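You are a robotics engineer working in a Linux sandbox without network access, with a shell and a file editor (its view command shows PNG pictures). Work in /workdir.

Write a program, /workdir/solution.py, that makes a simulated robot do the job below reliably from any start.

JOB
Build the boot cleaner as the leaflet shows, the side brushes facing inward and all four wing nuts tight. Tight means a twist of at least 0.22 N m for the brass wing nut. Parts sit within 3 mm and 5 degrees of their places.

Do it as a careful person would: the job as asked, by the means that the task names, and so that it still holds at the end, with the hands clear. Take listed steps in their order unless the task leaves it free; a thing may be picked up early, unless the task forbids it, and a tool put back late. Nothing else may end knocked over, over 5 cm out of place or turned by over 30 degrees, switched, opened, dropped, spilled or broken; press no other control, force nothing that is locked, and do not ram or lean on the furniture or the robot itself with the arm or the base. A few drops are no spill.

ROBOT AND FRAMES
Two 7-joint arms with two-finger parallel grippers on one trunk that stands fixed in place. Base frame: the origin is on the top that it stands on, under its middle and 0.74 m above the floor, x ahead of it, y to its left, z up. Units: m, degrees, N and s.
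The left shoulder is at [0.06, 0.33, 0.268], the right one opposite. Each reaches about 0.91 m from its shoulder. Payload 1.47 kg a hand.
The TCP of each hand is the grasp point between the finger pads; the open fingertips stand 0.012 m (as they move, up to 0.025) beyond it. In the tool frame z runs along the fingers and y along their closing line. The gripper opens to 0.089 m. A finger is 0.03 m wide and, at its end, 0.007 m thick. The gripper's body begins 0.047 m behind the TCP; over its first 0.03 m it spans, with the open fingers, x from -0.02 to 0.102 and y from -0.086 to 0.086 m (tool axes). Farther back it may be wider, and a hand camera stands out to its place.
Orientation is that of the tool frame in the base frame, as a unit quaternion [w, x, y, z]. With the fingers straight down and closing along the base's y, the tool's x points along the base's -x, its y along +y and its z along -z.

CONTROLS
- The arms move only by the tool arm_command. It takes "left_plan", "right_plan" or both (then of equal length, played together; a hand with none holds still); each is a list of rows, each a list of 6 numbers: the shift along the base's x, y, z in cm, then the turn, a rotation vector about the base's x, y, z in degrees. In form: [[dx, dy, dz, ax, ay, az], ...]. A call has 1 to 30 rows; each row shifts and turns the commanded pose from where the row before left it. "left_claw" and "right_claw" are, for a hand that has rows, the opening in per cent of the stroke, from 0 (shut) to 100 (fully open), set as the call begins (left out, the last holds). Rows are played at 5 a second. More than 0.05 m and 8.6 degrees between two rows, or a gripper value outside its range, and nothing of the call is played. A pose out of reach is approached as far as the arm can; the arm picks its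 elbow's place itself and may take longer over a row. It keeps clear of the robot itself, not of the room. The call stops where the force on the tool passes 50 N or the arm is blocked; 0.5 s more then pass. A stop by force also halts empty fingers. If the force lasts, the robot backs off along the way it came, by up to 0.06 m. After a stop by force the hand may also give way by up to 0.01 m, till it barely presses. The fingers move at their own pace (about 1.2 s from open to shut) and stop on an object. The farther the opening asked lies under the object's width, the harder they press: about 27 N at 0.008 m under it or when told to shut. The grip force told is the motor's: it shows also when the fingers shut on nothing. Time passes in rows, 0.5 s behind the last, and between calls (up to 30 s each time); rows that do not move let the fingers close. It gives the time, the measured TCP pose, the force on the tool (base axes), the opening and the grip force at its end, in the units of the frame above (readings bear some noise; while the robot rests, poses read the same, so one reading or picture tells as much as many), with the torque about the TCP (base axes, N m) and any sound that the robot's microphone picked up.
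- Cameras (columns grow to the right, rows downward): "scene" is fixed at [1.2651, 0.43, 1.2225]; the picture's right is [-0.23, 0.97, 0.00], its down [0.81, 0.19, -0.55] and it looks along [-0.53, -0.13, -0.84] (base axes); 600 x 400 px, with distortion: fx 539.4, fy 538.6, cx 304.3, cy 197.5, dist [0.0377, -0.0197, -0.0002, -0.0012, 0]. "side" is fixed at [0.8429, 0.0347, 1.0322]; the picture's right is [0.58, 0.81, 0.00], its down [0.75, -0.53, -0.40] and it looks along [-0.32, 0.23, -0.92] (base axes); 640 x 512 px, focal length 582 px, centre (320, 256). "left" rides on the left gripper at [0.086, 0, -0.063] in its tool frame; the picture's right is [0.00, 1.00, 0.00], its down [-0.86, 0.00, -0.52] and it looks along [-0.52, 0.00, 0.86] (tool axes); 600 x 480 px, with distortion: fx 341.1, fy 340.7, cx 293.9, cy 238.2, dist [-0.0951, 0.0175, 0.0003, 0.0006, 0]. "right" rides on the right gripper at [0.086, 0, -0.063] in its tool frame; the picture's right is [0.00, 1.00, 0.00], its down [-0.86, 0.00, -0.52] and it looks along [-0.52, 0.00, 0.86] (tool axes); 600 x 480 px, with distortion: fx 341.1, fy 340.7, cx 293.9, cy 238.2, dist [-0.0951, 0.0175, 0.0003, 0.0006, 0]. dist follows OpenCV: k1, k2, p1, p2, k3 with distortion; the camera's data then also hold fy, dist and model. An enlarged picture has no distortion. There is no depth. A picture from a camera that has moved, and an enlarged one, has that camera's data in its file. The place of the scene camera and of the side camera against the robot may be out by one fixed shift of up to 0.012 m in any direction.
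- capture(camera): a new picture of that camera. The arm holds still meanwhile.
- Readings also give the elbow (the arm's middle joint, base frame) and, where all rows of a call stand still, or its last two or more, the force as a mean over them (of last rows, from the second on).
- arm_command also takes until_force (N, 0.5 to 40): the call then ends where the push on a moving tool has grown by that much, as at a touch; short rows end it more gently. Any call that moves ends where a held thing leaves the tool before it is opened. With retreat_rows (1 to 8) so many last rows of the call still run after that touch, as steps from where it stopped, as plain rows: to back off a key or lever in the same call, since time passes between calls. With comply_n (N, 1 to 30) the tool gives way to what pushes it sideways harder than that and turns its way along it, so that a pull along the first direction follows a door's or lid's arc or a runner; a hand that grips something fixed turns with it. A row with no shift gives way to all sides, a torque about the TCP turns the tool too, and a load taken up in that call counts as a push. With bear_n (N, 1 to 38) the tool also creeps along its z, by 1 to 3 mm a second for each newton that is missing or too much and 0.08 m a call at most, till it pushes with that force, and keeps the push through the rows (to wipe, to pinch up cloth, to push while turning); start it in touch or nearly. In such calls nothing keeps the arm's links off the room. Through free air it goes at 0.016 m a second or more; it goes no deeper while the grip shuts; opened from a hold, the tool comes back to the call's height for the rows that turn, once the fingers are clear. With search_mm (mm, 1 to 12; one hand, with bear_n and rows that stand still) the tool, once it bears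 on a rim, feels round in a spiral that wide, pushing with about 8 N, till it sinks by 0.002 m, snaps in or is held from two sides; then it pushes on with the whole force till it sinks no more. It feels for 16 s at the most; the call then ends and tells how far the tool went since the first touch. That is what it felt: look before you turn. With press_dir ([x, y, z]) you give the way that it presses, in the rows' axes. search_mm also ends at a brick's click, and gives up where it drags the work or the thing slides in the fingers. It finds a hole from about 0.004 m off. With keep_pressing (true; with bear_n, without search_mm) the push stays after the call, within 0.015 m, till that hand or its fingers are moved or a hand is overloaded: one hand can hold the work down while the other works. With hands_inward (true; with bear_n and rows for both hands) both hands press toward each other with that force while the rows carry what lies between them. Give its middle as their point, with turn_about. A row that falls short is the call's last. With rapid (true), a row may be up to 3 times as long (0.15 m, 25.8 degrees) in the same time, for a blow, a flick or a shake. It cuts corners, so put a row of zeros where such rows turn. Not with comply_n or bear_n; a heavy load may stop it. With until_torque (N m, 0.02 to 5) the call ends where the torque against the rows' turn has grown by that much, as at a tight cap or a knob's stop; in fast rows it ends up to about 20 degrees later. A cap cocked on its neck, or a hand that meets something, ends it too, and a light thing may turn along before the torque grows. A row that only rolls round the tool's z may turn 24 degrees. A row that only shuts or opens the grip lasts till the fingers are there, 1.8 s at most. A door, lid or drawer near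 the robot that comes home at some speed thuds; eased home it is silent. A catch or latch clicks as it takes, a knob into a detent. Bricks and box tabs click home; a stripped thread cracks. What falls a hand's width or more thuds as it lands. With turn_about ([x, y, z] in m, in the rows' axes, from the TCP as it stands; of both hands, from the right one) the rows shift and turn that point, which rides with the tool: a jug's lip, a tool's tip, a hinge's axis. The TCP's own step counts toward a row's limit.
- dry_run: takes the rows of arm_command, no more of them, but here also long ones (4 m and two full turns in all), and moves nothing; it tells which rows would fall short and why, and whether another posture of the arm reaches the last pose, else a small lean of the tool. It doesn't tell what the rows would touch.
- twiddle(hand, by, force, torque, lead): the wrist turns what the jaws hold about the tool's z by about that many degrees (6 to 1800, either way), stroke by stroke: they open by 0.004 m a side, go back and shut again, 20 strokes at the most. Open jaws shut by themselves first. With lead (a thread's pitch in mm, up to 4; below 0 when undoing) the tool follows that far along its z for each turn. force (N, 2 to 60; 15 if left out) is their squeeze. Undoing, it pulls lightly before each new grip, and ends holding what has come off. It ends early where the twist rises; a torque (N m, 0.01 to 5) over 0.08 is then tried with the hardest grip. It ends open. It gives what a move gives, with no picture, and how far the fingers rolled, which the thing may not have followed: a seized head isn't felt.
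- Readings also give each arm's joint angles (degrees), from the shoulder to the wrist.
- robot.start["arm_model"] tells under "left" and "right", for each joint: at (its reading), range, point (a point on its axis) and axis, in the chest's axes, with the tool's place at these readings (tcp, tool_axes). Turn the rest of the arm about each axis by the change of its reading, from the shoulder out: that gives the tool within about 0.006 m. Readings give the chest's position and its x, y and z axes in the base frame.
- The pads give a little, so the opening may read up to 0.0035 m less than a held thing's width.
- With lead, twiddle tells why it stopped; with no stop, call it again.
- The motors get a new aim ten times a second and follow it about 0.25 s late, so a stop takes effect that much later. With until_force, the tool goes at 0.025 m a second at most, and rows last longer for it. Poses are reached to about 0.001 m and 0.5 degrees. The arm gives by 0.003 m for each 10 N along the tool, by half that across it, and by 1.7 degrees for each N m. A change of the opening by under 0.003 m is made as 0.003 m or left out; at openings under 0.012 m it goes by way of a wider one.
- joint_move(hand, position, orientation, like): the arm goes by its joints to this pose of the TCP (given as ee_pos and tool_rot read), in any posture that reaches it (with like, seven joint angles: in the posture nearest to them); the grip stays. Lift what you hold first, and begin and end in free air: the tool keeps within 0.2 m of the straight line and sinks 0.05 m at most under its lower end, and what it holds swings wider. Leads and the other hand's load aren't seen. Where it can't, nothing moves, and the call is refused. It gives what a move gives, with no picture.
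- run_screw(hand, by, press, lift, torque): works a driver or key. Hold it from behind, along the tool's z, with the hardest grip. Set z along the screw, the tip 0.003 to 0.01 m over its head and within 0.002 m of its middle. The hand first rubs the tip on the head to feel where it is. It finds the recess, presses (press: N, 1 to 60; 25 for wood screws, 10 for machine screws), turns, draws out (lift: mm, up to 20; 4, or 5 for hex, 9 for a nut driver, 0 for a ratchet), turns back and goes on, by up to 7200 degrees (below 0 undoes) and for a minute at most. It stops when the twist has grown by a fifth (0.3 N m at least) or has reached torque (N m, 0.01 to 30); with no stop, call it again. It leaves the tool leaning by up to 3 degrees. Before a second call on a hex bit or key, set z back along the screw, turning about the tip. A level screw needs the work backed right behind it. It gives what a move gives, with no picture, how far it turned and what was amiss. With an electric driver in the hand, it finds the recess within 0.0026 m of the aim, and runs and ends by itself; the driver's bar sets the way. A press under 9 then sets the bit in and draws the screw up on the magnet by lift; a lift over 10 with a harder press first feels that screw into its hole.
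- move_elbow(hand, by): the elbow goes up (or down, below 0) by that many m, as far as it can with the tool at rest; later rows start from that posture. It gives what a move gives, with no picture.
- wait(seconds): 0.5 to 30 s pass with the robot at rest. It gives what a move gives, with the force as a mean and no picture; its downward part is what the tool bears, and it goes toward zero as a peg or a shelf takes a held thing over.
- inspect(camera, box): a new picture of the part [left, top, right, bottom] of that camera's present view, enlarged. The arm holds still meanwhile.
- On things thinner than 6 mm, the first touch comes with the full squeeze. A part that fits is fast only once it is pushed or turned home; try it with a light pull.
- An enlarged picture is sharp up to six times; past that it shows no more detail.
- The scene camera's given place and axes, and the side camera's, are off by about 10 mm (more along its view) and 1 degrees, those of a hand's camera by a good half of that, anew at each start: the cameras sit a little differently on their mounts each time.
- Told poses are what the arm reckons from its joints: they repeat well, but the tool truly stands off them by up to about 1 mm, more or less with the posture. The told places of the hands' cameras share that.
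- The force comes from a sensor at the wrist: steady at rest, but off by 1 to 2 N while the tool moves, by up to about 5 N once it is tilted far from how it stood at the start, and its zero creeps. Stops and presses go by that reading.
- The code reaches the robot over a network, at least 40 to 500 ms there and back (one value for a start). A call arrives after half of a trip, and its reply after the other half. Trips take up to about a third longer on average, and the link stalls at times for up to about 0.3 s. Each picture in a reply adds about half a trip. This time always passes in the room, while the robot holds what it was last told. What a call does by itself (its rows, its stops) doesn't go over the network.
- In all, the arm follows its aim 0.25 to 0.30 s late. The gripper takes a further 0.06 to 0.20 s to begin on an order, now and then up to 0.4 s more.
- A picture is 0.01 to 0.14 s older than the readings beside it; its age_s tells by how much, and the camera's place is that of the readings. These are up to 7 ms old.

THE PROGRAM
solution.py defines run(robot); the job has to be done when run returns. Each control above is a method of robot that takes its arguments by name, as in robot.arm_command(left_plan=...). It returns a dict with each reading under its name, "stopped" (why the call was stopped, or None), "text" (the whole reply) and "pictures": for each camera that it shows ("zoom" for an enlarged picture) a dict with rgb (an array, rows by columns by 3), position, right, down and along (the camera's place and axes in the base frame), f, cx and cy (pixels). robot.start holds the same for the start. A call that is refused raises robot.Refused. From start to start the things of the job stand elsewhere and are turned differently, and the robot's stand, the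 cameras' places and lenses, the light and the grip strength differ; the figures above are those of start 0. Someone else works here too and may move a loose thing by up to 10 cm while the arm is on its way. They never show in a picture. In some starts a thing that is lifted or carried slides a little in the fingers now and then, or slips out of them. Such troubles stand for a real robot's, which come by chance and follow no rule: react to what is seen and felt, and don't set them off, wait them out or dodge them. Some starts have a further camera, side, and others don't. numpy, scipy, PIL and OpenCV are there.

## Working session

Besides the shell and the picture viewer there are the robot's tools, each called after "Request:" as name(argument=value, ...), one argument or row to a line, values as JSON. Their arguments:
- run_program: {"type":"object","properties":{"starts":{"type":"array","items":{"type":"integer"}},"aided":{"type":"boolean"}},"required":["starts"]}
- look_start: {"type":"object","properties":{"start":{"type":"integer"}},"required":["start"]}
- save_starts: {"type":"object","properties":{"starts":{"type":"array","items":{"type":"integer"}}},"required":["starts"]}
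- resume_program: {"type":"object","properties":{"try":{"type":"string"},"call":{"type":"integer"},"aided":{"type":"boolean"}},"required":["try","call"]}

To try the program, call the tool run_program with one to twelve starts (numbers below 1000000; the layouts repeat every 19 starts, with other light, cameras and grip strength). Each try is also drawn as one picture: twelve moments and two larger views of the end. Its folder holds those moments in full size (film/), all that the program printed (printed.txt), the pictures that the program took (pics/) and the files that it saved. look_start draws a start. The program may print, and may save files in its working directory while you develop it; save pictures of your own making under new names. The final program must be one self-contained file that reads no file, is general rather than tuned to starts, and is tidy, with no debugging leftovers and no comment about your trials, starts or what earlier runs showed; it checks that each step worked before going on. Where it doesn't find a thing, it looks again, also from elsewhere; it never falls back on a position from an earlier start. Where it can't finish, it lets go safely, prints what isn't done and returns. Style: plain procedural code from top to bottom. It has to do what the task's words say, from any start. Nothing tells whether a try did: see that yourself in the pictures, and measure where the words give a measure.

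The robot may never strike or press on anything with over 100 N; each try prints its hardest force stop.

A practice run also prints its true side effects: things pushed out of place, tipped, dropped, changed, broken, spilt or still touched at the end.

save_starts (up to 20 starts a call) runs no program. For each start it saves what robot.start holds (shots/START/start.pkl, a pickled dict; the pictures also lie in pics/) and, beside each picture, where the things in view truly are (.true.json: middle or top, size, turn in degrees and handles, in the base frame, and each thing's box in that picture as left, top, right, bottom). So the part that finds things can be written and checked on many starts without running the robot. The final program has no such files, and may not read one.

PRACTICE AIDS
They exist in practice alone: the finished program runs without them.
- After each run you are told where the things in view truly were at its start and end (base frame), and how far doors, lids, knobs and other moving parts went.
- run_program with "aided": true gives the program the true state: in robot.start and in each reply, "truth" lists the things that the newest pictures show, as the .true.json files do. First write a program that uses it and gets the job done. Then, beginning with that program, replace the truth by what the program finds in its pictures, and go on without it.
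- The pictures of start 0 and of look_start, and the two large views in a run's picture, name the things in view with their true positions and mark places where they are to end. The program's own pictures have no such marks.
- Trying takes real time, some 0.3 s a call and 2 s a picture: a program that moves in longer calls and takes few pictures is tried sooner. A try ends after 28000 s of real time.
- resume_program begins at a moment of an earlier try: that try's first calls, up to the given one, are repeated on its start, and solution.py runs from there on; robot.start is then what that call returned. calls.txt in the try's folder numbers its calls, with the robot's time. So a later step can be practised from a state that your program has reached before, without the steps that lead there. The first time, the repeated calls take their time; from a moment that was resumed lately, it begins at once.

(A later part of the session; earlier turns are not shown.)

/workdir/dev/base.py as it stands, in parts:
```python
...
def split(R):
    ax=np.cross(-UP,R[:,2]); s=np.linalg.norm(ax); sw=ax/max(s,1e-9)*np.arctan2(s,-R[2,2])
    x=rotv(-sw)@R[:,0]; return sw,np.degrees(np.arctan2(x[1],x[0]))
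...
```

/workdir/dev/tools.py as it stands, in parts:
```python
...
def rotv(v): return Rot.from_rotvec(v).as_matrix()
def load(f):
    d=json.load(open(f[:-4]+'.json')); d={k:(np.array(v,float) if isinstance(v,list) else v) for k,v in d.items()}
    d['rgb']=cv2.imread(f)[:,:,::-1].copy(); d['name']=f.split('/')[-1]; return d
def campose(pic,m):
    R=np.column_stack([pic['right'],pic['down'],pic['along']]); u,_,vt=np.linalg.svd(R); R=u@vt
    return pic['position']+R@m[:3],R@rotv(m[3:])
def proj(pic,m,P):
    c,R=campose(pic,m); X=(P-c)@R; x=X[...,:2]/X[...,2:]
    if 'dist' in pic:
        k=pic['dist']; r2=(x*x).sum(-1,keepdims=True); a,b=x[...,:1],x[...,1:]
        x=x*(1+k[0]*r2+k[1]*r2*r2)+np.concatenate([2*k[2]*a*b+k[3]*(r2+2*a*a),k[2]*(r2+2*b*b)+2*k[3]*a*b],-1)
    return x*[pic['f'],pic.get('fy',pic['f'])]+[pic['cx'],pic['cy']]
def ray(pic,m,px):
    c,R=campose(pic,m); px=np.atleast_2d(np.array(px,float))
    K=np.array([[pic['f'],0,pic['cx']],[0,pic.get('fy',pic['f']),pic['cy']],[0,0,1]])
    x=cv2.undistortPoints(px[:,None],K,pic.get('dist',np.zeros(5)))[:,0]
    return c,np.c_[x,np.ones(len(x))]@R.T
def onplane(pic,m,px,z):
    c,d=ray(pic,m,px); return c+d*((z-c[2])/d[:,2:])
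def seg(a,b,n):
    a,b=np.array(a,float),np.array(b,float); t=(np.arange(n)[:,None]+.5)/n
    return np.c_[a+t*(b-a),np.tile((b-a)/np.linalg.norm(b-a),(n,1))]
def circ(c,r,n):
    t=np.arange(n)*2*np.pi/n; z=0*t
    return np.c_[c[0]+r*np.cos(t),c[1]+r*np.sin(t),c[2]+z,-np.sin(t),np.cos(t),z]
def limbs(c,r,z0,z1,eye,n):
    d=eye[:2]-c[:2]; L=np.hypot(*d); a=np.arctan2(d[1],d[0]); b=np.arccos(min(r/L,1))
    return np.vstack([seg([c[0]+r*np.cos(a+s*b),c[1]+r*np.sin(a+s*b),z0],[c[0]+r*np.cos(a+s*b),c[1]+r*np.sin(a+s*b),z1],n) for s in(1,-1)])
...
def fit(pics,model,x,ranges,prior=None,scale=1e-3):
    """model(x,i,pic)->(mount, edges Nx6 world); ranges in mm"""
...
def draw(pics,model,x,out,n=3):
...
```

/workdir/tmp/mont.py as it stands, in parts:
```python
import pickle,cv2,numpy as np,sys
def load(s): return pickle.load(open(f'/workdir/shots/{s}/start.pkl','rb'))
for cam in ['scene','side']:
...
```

View /workdir/tmp/a.png

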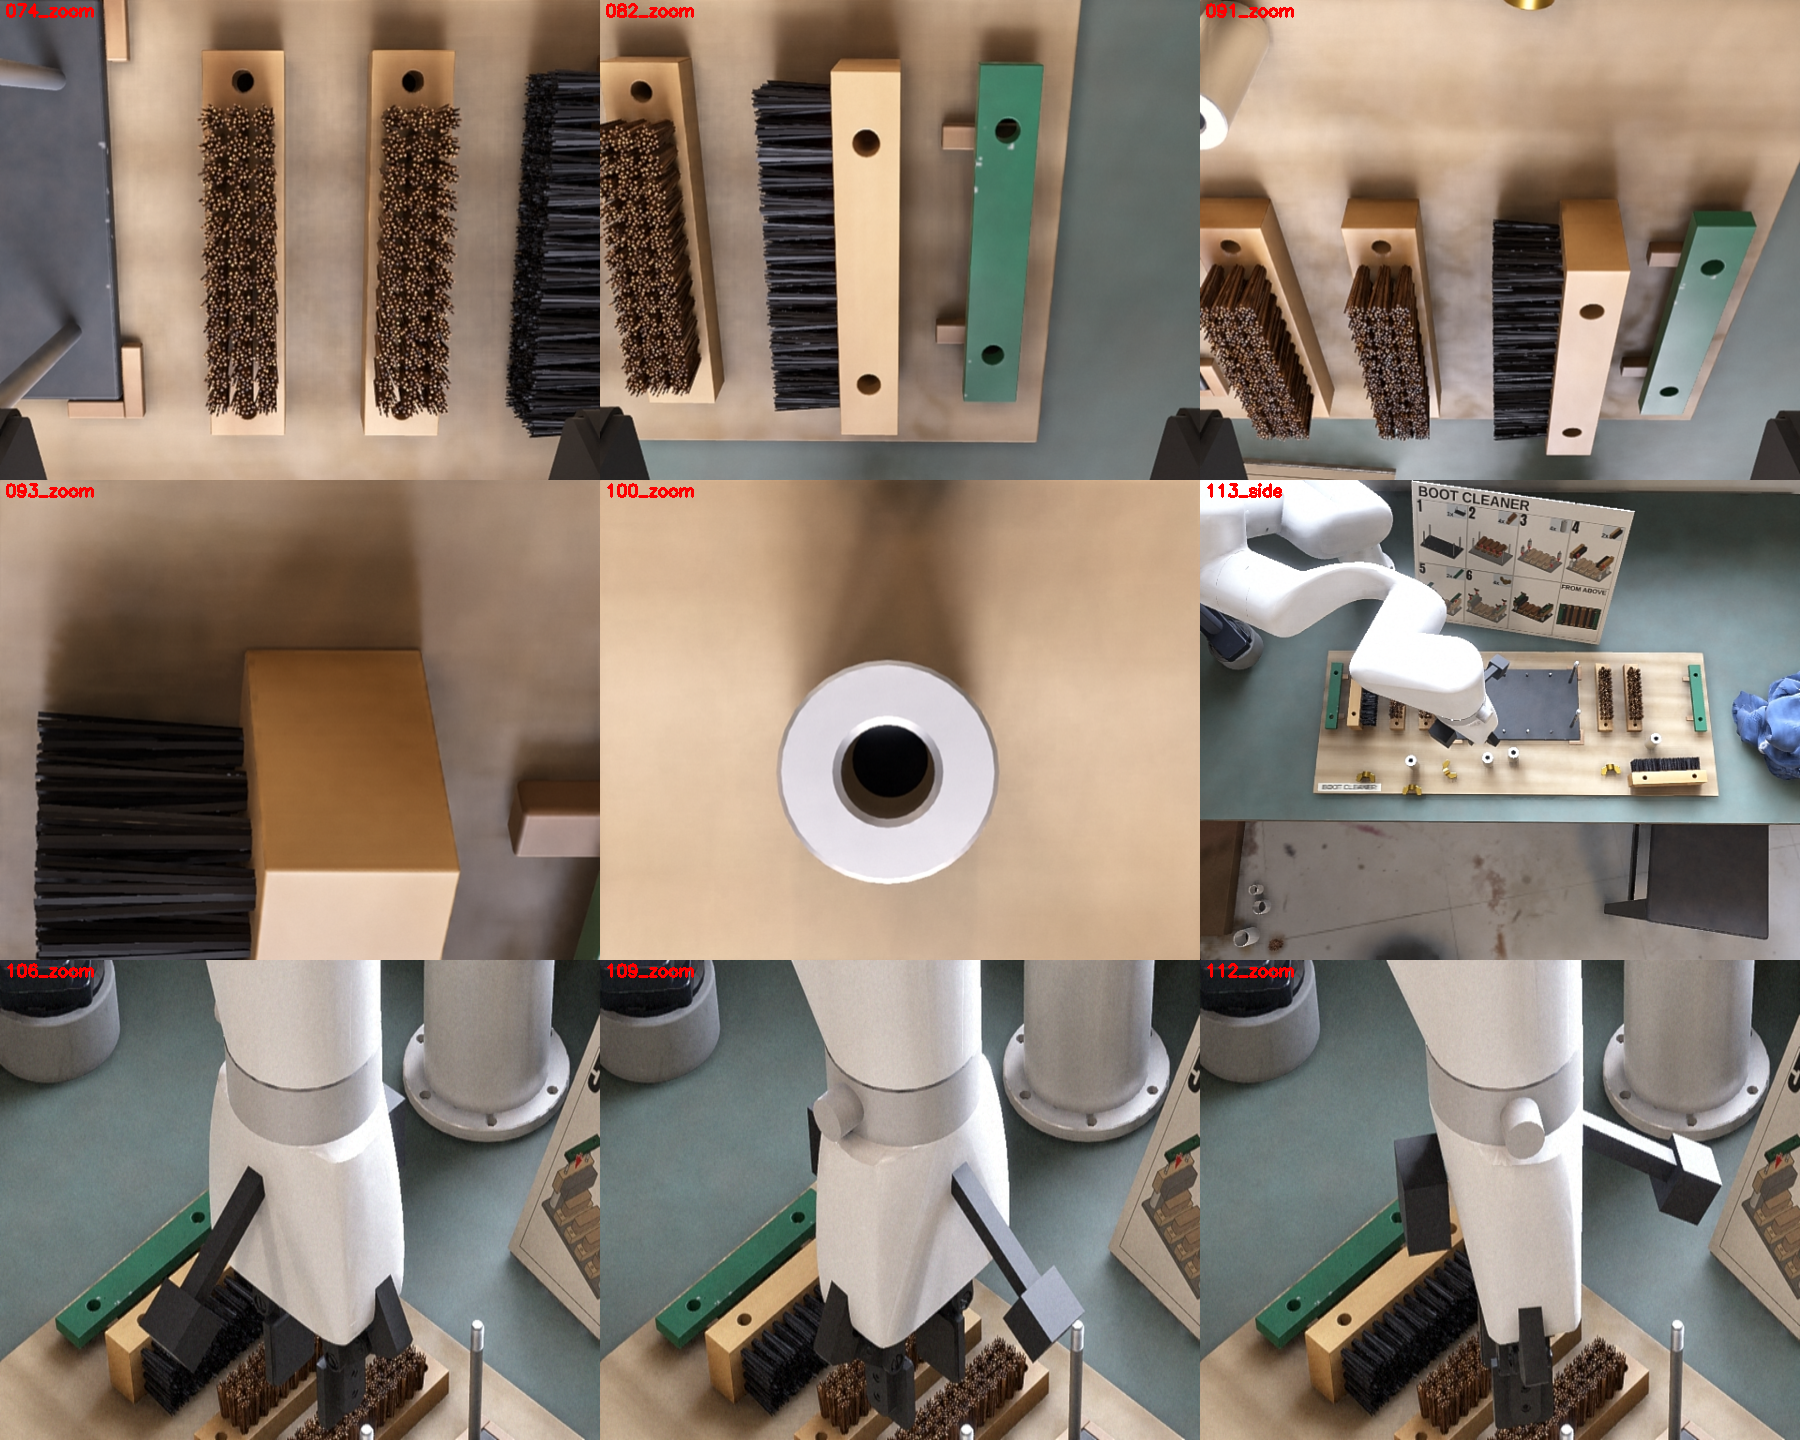

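```bash
cd /workdir/dev; export OMP_NUM_THREADS=1; cat > m2.py <<'E'
from tools import *
P='/workdir/runs/005_start2/pics/'
pics=[load(P+f'{k:03d}_zoom.png') for k in (9,10,18,19,26,27,34,35,42,43,50,51,58,59,66,67)]
P='/workdir/runs/004_start2/pics/'
pics+=[load(P+f'{k:03d}_zoom.png') for k in (50,52,62,64,73,74,75,76,85,86,87,88)]
names='tx ty tz wx wy wz X Y Z yaw L W su sv sh sr tr pu1 pu2 pv ph pr ptr'.split()
x=np.array([-.0009,-.0044,0,.0034,.0055,-.0079,.5293,.3488,.014,0.79,.13,.075,.113,.048,.122,.004,.0028,.024,.072,.062,.012,.003,.0018])
def model(x,i,pic):
    m=x[:6]; R=rotv([0,0,x[9]]); c=x[6:9]; eye=(campose(pic,m)[0]-c)@R
    L,W,su,sv,sh,sr,tr,pu1,pu2,pv,ph,pr,ptr=x[10:]
    E=[seg([-L+.03,s*W,0],[L-.03,s*W,0],20) for s in(1,-1) if s*eye[1]<W+0.0 or 1]+[seg([s*L,-W+.03,0],[s*L,W-.03,0],10) for s in(1,-1)]
    for a in(1,-1):
        for b in(1,-1):
            E+=[limbs(np.array([a*su,b*sv]),sr,0.005,0.095,eye,10),circ([a*su,b*sv,sh],tr,10)]
            for pu in(pu1,pu2): E+=[limbs(np.array([a*pu,b*pv]),pr,0.001,0.008,eye,1),circ([a*pu,b*pv,ph],ptr,6)]
    E=np.vstack(E); return m,np.c_[E[:,:3]@R.T+c,E[:,3:]@R.T]
x0=x.copy(); w=np.r_[100,100,300,50,50,50,50,50,1000,100,np.ones(4)*300,3e2,1e4,1e4,3e2,3e2,3e2,1e4,1e4,1e4]
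x=fit(pics,model,x,[4,3,2,2],prior=lambda x:(x-x0)*w*3)
x=fit(pics,model,x,[1.5,1,1,0.7],prior=lambda x:(x-x0)*30)
for n,v in zip(names,x): print(n,round(v,5),end='; ')
pickle.dump(x,open('/workdir/tmp/x1.pkl','wb'))
draw([pics[i] for i in(0,1,3,7,13,20)],model,x,'/workdir/tmp/a.png')
E
time python3 m2.py
```

```text
4 1622 0.741 0.2
3 1917 0.331 0.47
2 1898 0.248 0.57
2 1951 0.229 0.6
1.5 1836 0.189 0.65
1 1602 0.148 0.72
1 1596 0.143 0.73
0.7 1455 0.118 0.72
tx -0.00016; ty -0.00456; tz -0.00736; wx 0.00548; wy 0.0027; wz -0.00275; X 0.53122; Y 0.34725; Z 0.01749; yaw 0.788; L 0.13534; W 0.07886; su 0.1181; sv 0.05008; sh 0.11586; sr 0.00398; tr 0.00303; pu1 0.02501; pu2 0.07502; pv 0.06414; ph 0.01235; pr 0.00289; ptr 0.00194; 
real	0m52.804s
user	0m52.459s
sys	0m0.216s
```

View /workdir/tmp/a.png

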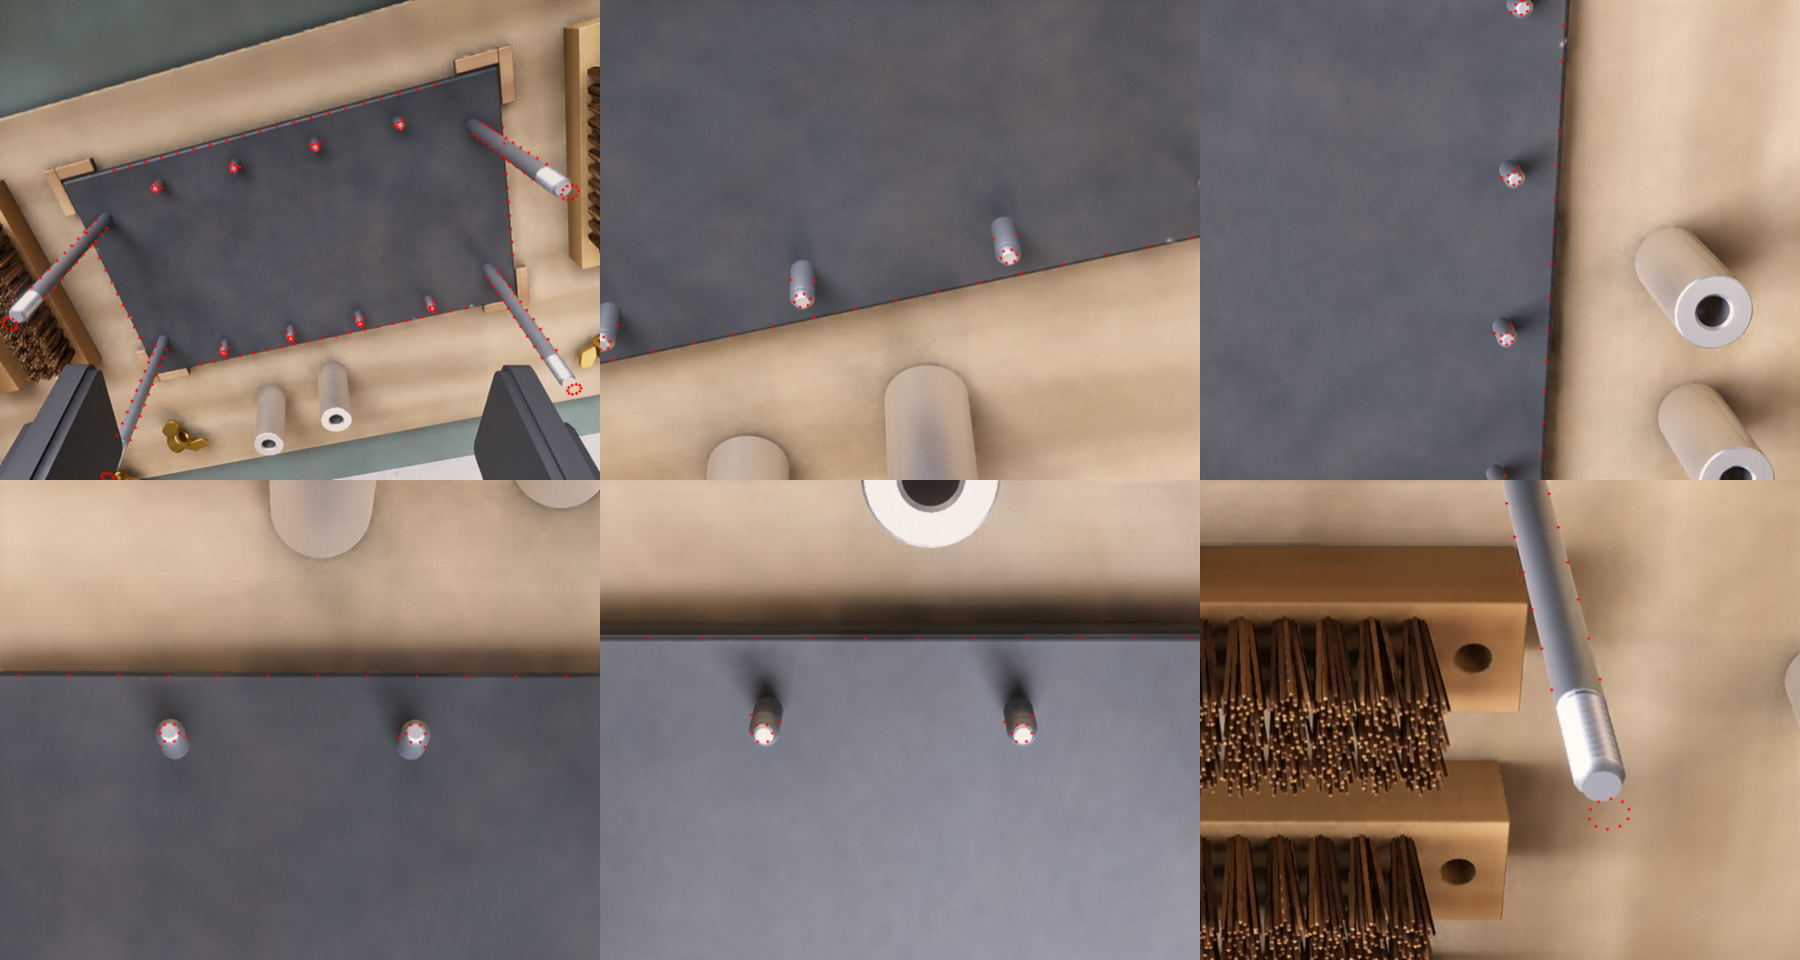

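```bash
cd /workdir/dev; export OMP_NUM_THREADS=1; python3 - <<'E'
s=open('m2.py').read()
s=s.replace("x=np.array([-.0009,-.0044,0,.0034,.0055,-.0079,.5293,.3488,.014,0.79,.13,.075,.113,.048,.122,.004,.0028,.024,.072,.062,.012,.003,.0018])","x=np.array([-.0002,-.0046,-.007,.0055,.0027,-.0027,.5312,.3472,.017,0.788,.135,.078,.118,.05,.1115,.004,.003,.025,.075,.064,.012,.003,.0016])")
s=s.replace("x=fit(pics,model,x,[4,3,2,2],prior=lambda x:(x-x0)*w*3)\n","").replace("[1.5,1,1,0.7]","[1.5,1,1,0.7,.7]")
s+='''
# per view offsets with fixed dims
for i,p in enumerate(pics):
    if i<16 and i%2: continue
    import io,contextlib
    with contextlib.redirect_stdout(io.StringIO()):
        y=fit([p],lambda y,i,pic:model(np.r_[x[:6],x[6:10]+y,x[10:]],i,pic),np.zeros(4),[1.5,1,.7],prior=lambda y:y*[100,100,100,30])
    print(p['name'],(y*1e3).round(2))
'''
open('m2.py','w').write(s)
E
time python3 m2.py
```

```text
1.5 1834 0.183 0.7
1 1713 0.135 0.77
1 1722 0.128 0.77
0.7 1627 0.108 0.79
0.7 1616 0.103 0.79
tx -0.00028; ty -0.00481; tz -0.00853; wx 0.00485; wy 0.0029; wz -0.00284; X 0.5313; Y 0.34719; Z 0.01836; yaw 0.78793; L 0.13544; W 0.07876; su 0.11858; sv 0.05026; sh 0.11017; sr 0.004; tr 0.00302; pu1 0.02512; pu2 0.07529; pv 0.06433; ph 0.01152; pr 0.00299; ptr 0.00192; 009_zoom.png [-0.13 -0.11  0.17 -0.58]
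018_zoom.png [-0.16 -0.14 -0.35 -1.34]
026_zoom.png [-0.01 -0.01 -0.09 -0.  ]
034_zoom.png [-0.03  0.07 -0.04  0.71]
042_zoom.png [ 0.11  0.05 -0.19 -0.14]
050_zoom.png [ 0.59  0.66  0.4  -0.4 ]
058_zoom.png [ 0.11 -0.32 -0.54 -0.64]
066_zoom.png [-0.13 -0.05 -0.36 -0.22]
050_zoom.png [-0.08  0.22 -0.01  1.73]
052_zoom.png [-0.11 -0.06 -0.59 -0.21]
062_zoom.png [-0.33 -0.29 -0.18 -0.84]
064_zoom.png [-0.27 -0.97  0.34  3.19]
073_zoom.png [-0.06 -0.03 -0.13 -0.06]
074_zoom.png [ 0.46  0.33  0.15 -0.19]
075_zoom.png [-0.15  0.36  0.59 -1.9 ]
076_zoom.png [-0.17  0.49  0.31  0.56]
085_zoom.png [ 0.24  0.02 -0.54 -0.23]
086_zoom.png [ 0.04 -0.13 -0.08 -1.29]
087_zoom.png [ 0.25  0.24 -0.02  0.18]
088_zoom.png [-0.15 -0.19  0.28  0.1 ]
real	0m30.389s
user	0m29.785s
sys	0m0.144s
```

View /workdir/tmp/a.png

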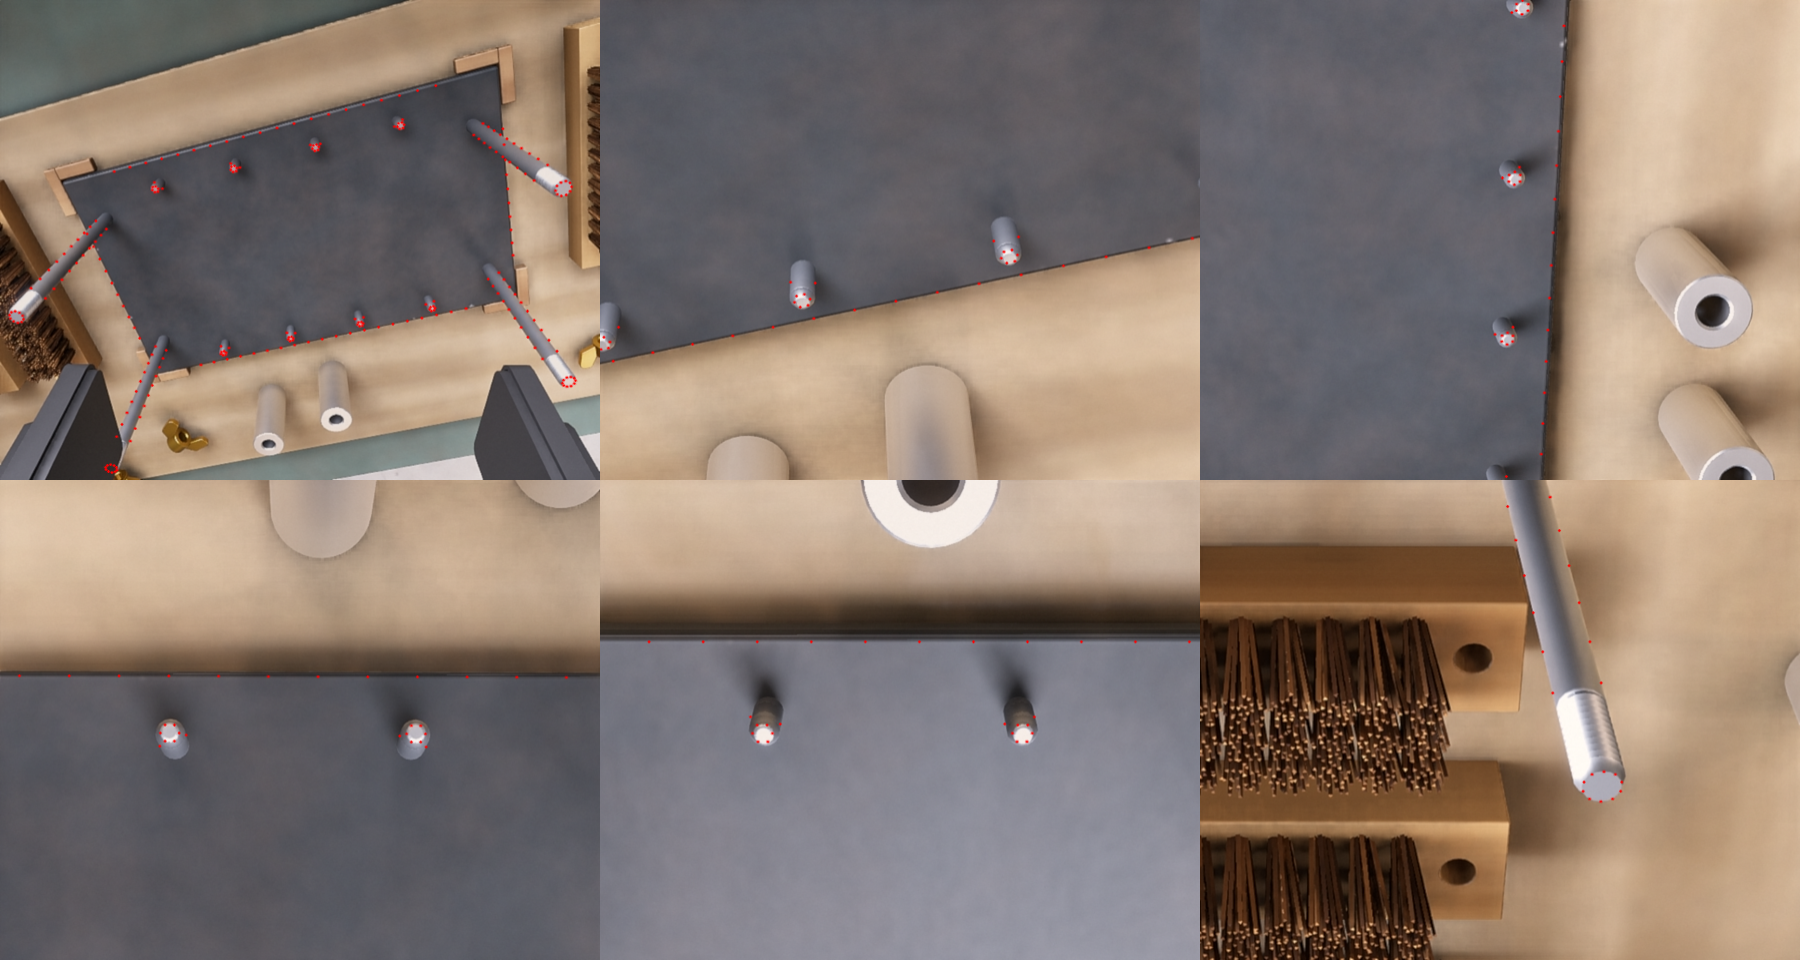

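```bash
cd /workdir/dev; export OMP_NUM_THREADS=1; cat > m3.py <<'E'
from tools import *
m=pickle.load(open('/workdir/tmp/x1.pkl','rb'))[:6]; m[2]+=0.001
P='/workdir/runs/005_start2/pics/'
L=lambda k:load(P+f'{k:03d}_zoom.png')
def uv(p): return ((p[:,:2]-[.5313,.3472])@np.array([[.7071,-.7071],[.7071,.7071]])*1000).round(1)
def tri(obs):
    A=np.zeros((3,3)); b=np.zeros(3)
    for pic,px in obs:
        c,d=ray(pic,m,px); d=d[0]/np.linalg.norm(d[0]); M=np.eye(3)-np.outer(d,d); A+=M; b+=M@c
    p=np.linalg.solve(A,b); return uv(p[None])[0],round(p[2]*1000,1)
a,b,c=L(74),L(82),L(91)
print('sole hole',tri([(a,(412,81)),(b,(41,91)),(c,(181,247))]))
print('side hole',tri([(b,(266,143)),(c,(391,311))]),tri([(b,(269,383)),(c,(372,432))]))
print('rail hole',tri([(b,(408,130)),(c,(512,267))]),tri([(b,(392,354)),(c,(469,391))]))
print('sole top',uv(onplane(a,m,[(202,51),(286,51),(211,435),(284,435),(232,81),(254,81),(243,81)],0.027)))
print('sole bristle',uv(onplane(a,m,[(200,105),(275,105),(205,415),(280,415)],0.051)))
print('side top',uv(onplane(b,m,[(232,72),(301,72),(241,434),(298,434),(252,143),(280,143)],0.049)))
print('side bristle',uv(onplane(b,m,[(152,92),(176,410)],0.042)))
print('rail top',uv(onplane(b,m,[(380,65),(444,66),(363,401),(416,402),(395,130),(421,130)],0.025)))
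print('riser',uv(onplane(b,m,[(342,126),(342,146),(336,322),(336,340)],0.016)))
s=L(100); print('sleeve',uv(onplane(s,m,[(178,291),(399,291),(233,291),(343,291),(242,291),(334,291)],0.059)))
d=L(93)
for nm,px in (('side corner top l',(264,391)),('top r',(459,390)),('bot l',(245,171)),('bot r',(420,170)),('br top',(252,400)),('br bot',(243,246)),('br tip top',(36,380)),('br tip bot',(38,232))):
    cc,dd=ray(d,m,px); dd=dd[0]; v=np.array([-.7071,.7071,0]); 
    for vv in(-0.0605,) if 'br' not in nm[:2] else (-0.053,):
        t=(vv-(cc-[.5313,.3472,0])@v)/(dd@v); p=cc+t*dd; print(nm,uv(p[None]),round(p[2]*1000,1))
P='/workdir/runs/003_start2/pics/'
n=L(48); pts=onplane(n,m,[(206,370),(349,374),(215,273),(355,281),(209,345),(130,307),(117,215),(125,190),(150,180),(175,183),(190,200),(216,272),(350,353),(432,329),(460,225),(453,208),(420,201),(395,206),(352,278)],0.0175)
o=(pts[0]+pts[1])/2; ex=(pts[1]-pts[0]); ex/=np.linalg.norm(ex); ez=np.cross([0,0,1],ex); print(((pts-o)@np.c_[ex,ez]*1000).round(1).tolist())
# board corners and leaflet from side/left pictures
p=load('/workdir/runs/005_start2/pics/113_side.png'); 
im=cv2.resize(p['rgb'][:,:,::-1],None,fx=2,fy=2); cv2.imwrite('/workdir/tmp/a.png',im[:720])
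E
python3 m3.py
```

```text
sole hole (array([-252.5,  -49.7]), np.float64(27.2))
side hole (array([-338.6,  -35.5]), np.float64(49.2)) (array([-339.,   64.]), np.float64(49.6))
rail hole (array([-392.8,  -35.8]), np.float64(25.5)) (array([-392.8,   64.4]), np.float64(25.4))
sole top [[-175.6  -60.1]
 [-206.   -60.2]
 [-175.7   90.3]
 [-205.3   90.1]
 [-186.3  -49.6]
 [-194.3  -49.6]
 [-190.3  -49.6]]
sole bristle [[-178.   -40.6]
 [-202.9  -40.7]
 [-177.1   70. ]
 [-204.4   69.9]]
side top [[-327.4  -60.1]
 [-351.1  -60.3]
 [-327.1   89.7]
 [-351.2   89.5]
 [-333.9  -35.5]
 [-343.9  -35.6]]
side bristle [[-298.   -52. ]
 [-298.7   82.8]]
rail top [[-381.   -60.4]
 [-405.1  -60.2]
 [-381.    89.4]
 [-405.3   89.7]
 [-388.1  -35.8]
 [-398.3  -35.8]]
riser [[-367.9  -35.4]
 [-368.2  -27.2]
 [-368.    53.6]
 [-368.3   62.8]]
sleeve [[-201.4 -135.7]
 [-223.3 -135.7]
 [-206.9 -135.7]
 [-217.7 -135.7]
 [-207.7 -135.7]
 [-216.8 -135.7]]
side corner top l [[-326.5  -60.5]] 49.7
top r [[-350.4  -60.5]] 49.5
bot l [[-326.6  -60.5]] 9.8
bot r [[-350.5  -60.5]] 9.5
br top [[-325.9  -53. ]] 44.6
br bot [[-326.4  -53. ]] 16.7
br tip top [[-298.4  -53. ]] 41.3
br tip bot [[-298.4  -53. ]] 14.1
[[-8.4, 0.0], [8.4, 0.0], [-7.7, 11.5], [8.8, 11.0], [-8.2, 3.0], [-17.6, 7.2], [-19.4, 18.0], [-18.6, 20.9], [-15.7, 22.2], [-12.7, 21.9], [-10.9, 20.0], [-7.6, 11.6], [8.5, 2.5], [18.1, 5.6], [21.0, 17.9], [20.2, 19.9], [16.2, 20.6], [13.3, 20.0], [8.5, 11.3]]
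```

View /workdir/tmp/a.png

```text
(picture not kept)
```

```bash
cd /workdir; python3 -c "
import cv2,numpy as np
a=cv2.imread('runs/005_start2/pics/111_scene.png'); cv2.imwrite('tmp/b.png',cv2.resize(a,None,fx=2,fy=2))"
```

```text
(no output)
```

View /workdir/tmp/b.png

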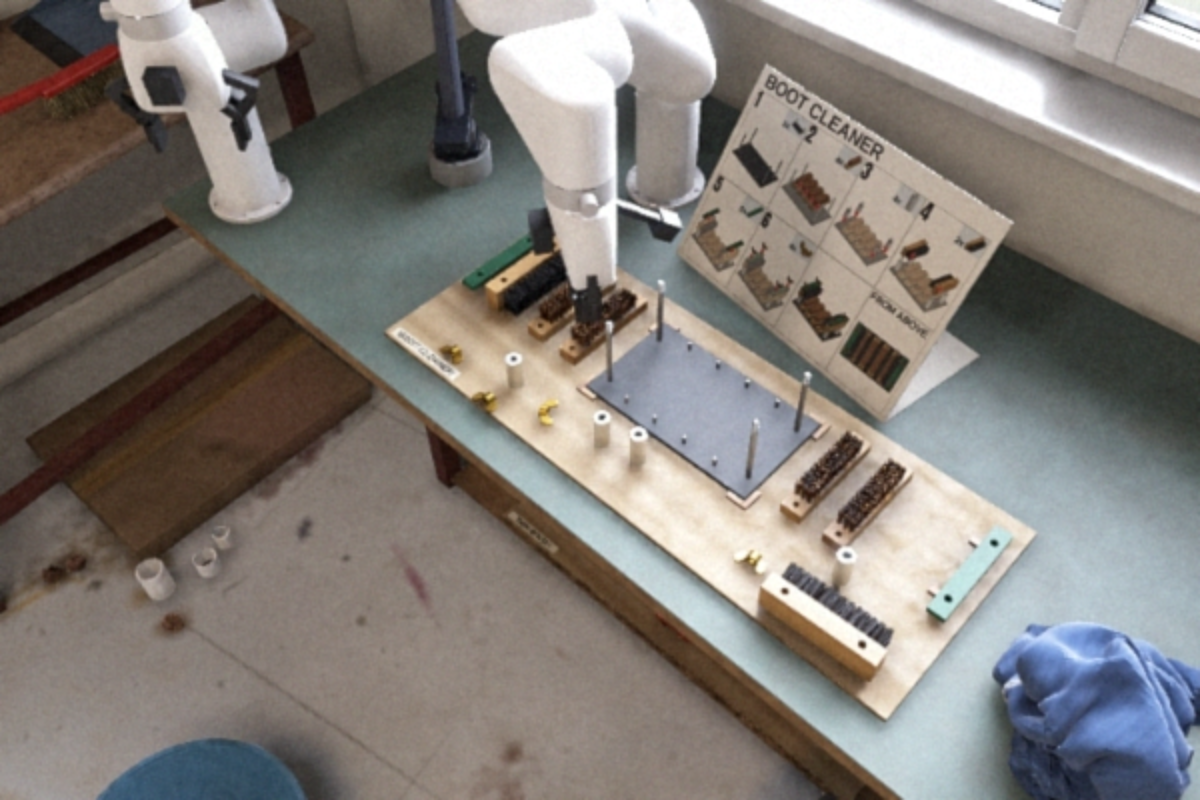

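```bash
cd /workdir/dev; export OMP_NUM_THREADS=1; cat > m4.py <<'E'
from tools import *
Z=np.zeros(6)
def tri(obs):
    A=np.zeros((3,3)); b=np.zeros(3)
    for pic,px in obs:
        c,d=ray(pic,Z,px); d=d[0]/np.linalg.norm(d[0]); M=np.eye(3)-np.outer(d,d); A+=M; b+=M@c
    p=np.linalg.solve(A,b); return p.round(3),((p[:2]-[.5313,.3472])@np.array([[.7071,-.7071],[.7071,.7071]])).round(3)
a=load('/workdir/runs/005_start2/pics/113_side.png'); b=load('/workdir/runs/005_start2/pics/111_scene.png')
for n,p,q in(('TL',(452,2),(767,64)),('TR',(927,67),(1012,222)),('BR',(851,350),(884,421)),('board fl',(243,668),(386,330)),('board fr',(1106,673),(885,718)),('board br',(1073,369),(1036,532)),('rag',(1240,500),(1100,680)),('stud',(803,390),(806,375))):
    print(n,tri([(a,np.array(p)/2),(b,np.array(q)/2)]))
ims=[]
for s in range(19):
    d=pickle.load(open(f'/workdir/shots/{s}/start.pkl','rb')); T=json.load(open(f'/workdir/shots/{s}/pics/000_scene.true.json'))['things']+json.load(open(f'/workdir/shots/{s}/pics/000_side.true.json'))['things']
    r=np.unique(np.array([t['centre'] for t in T if t['name']=='top rail']),axis=0); c=r.mean(0)[:2]+np.array([.0106,-.0106])
    u,v=np.meshgrid(np.arange(-.65,.65,.003),np.arange(.4,-.35,-.003))
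    P=np.stack([c[0]+(u-v)*.7071,c[1]+(u+v)*.7071,0*u+.005],-1); pic=d['pictures']['scene']; q=proj(pic,Z,P).astype('f4')
    im=cv2.remap(pic['rgb'][:,:,::-1],q[...,0],q[...,1],cv2.INTER_LINEAR); cv2.putText(im,str(s),(5,20),0,.7,(0,0,255),2)
    for vv in(.1,.2,-.2,-.3): cv2.line(im,(0,int((.4-vv)/.003)),(500,int((.4-vv)/.003)),(0,0,255),1)
    for uu in(-.2,.2,.5): cv2.line(im,(int((uu+.65)/.003),0),(int((uu+.65)/.003),300),(0,0,255),1)
    ims.append(im)
ims.append(0*im); cv2.imwrite('/workdir/tmp/a.png',np.vstack([np.hstack(ims[i:i+4]) for i in range(0,20,4)]))
E
python3 m4.py
```

```text
TL (array([0.116, 0.465, 0.244]), array([-0.211,  0.376]))
TR (array([0.465, 0.715, 0.255]), array([0.213, 0.307]))
BR (array([ 0.553,  0.598, -0.014]), array([0.193, 0.162]))
board fl (array([ 0.36 , -0.088, -0.032]), array([-0.429, -0.187]))
board fr (array([ 0.965,  0.522, -0.008]), array([ 0.43 , -0.182]))
board br (array([ 0.734,  0.747, -0.005]), array([0.426, 0.139]))
rag (array([0.941, 0.745, 0.026]), array([ 0.571, -0.009]))
stud (array([0.571, 0.478, 0.103]), array([0.12 , 0.064]))
```

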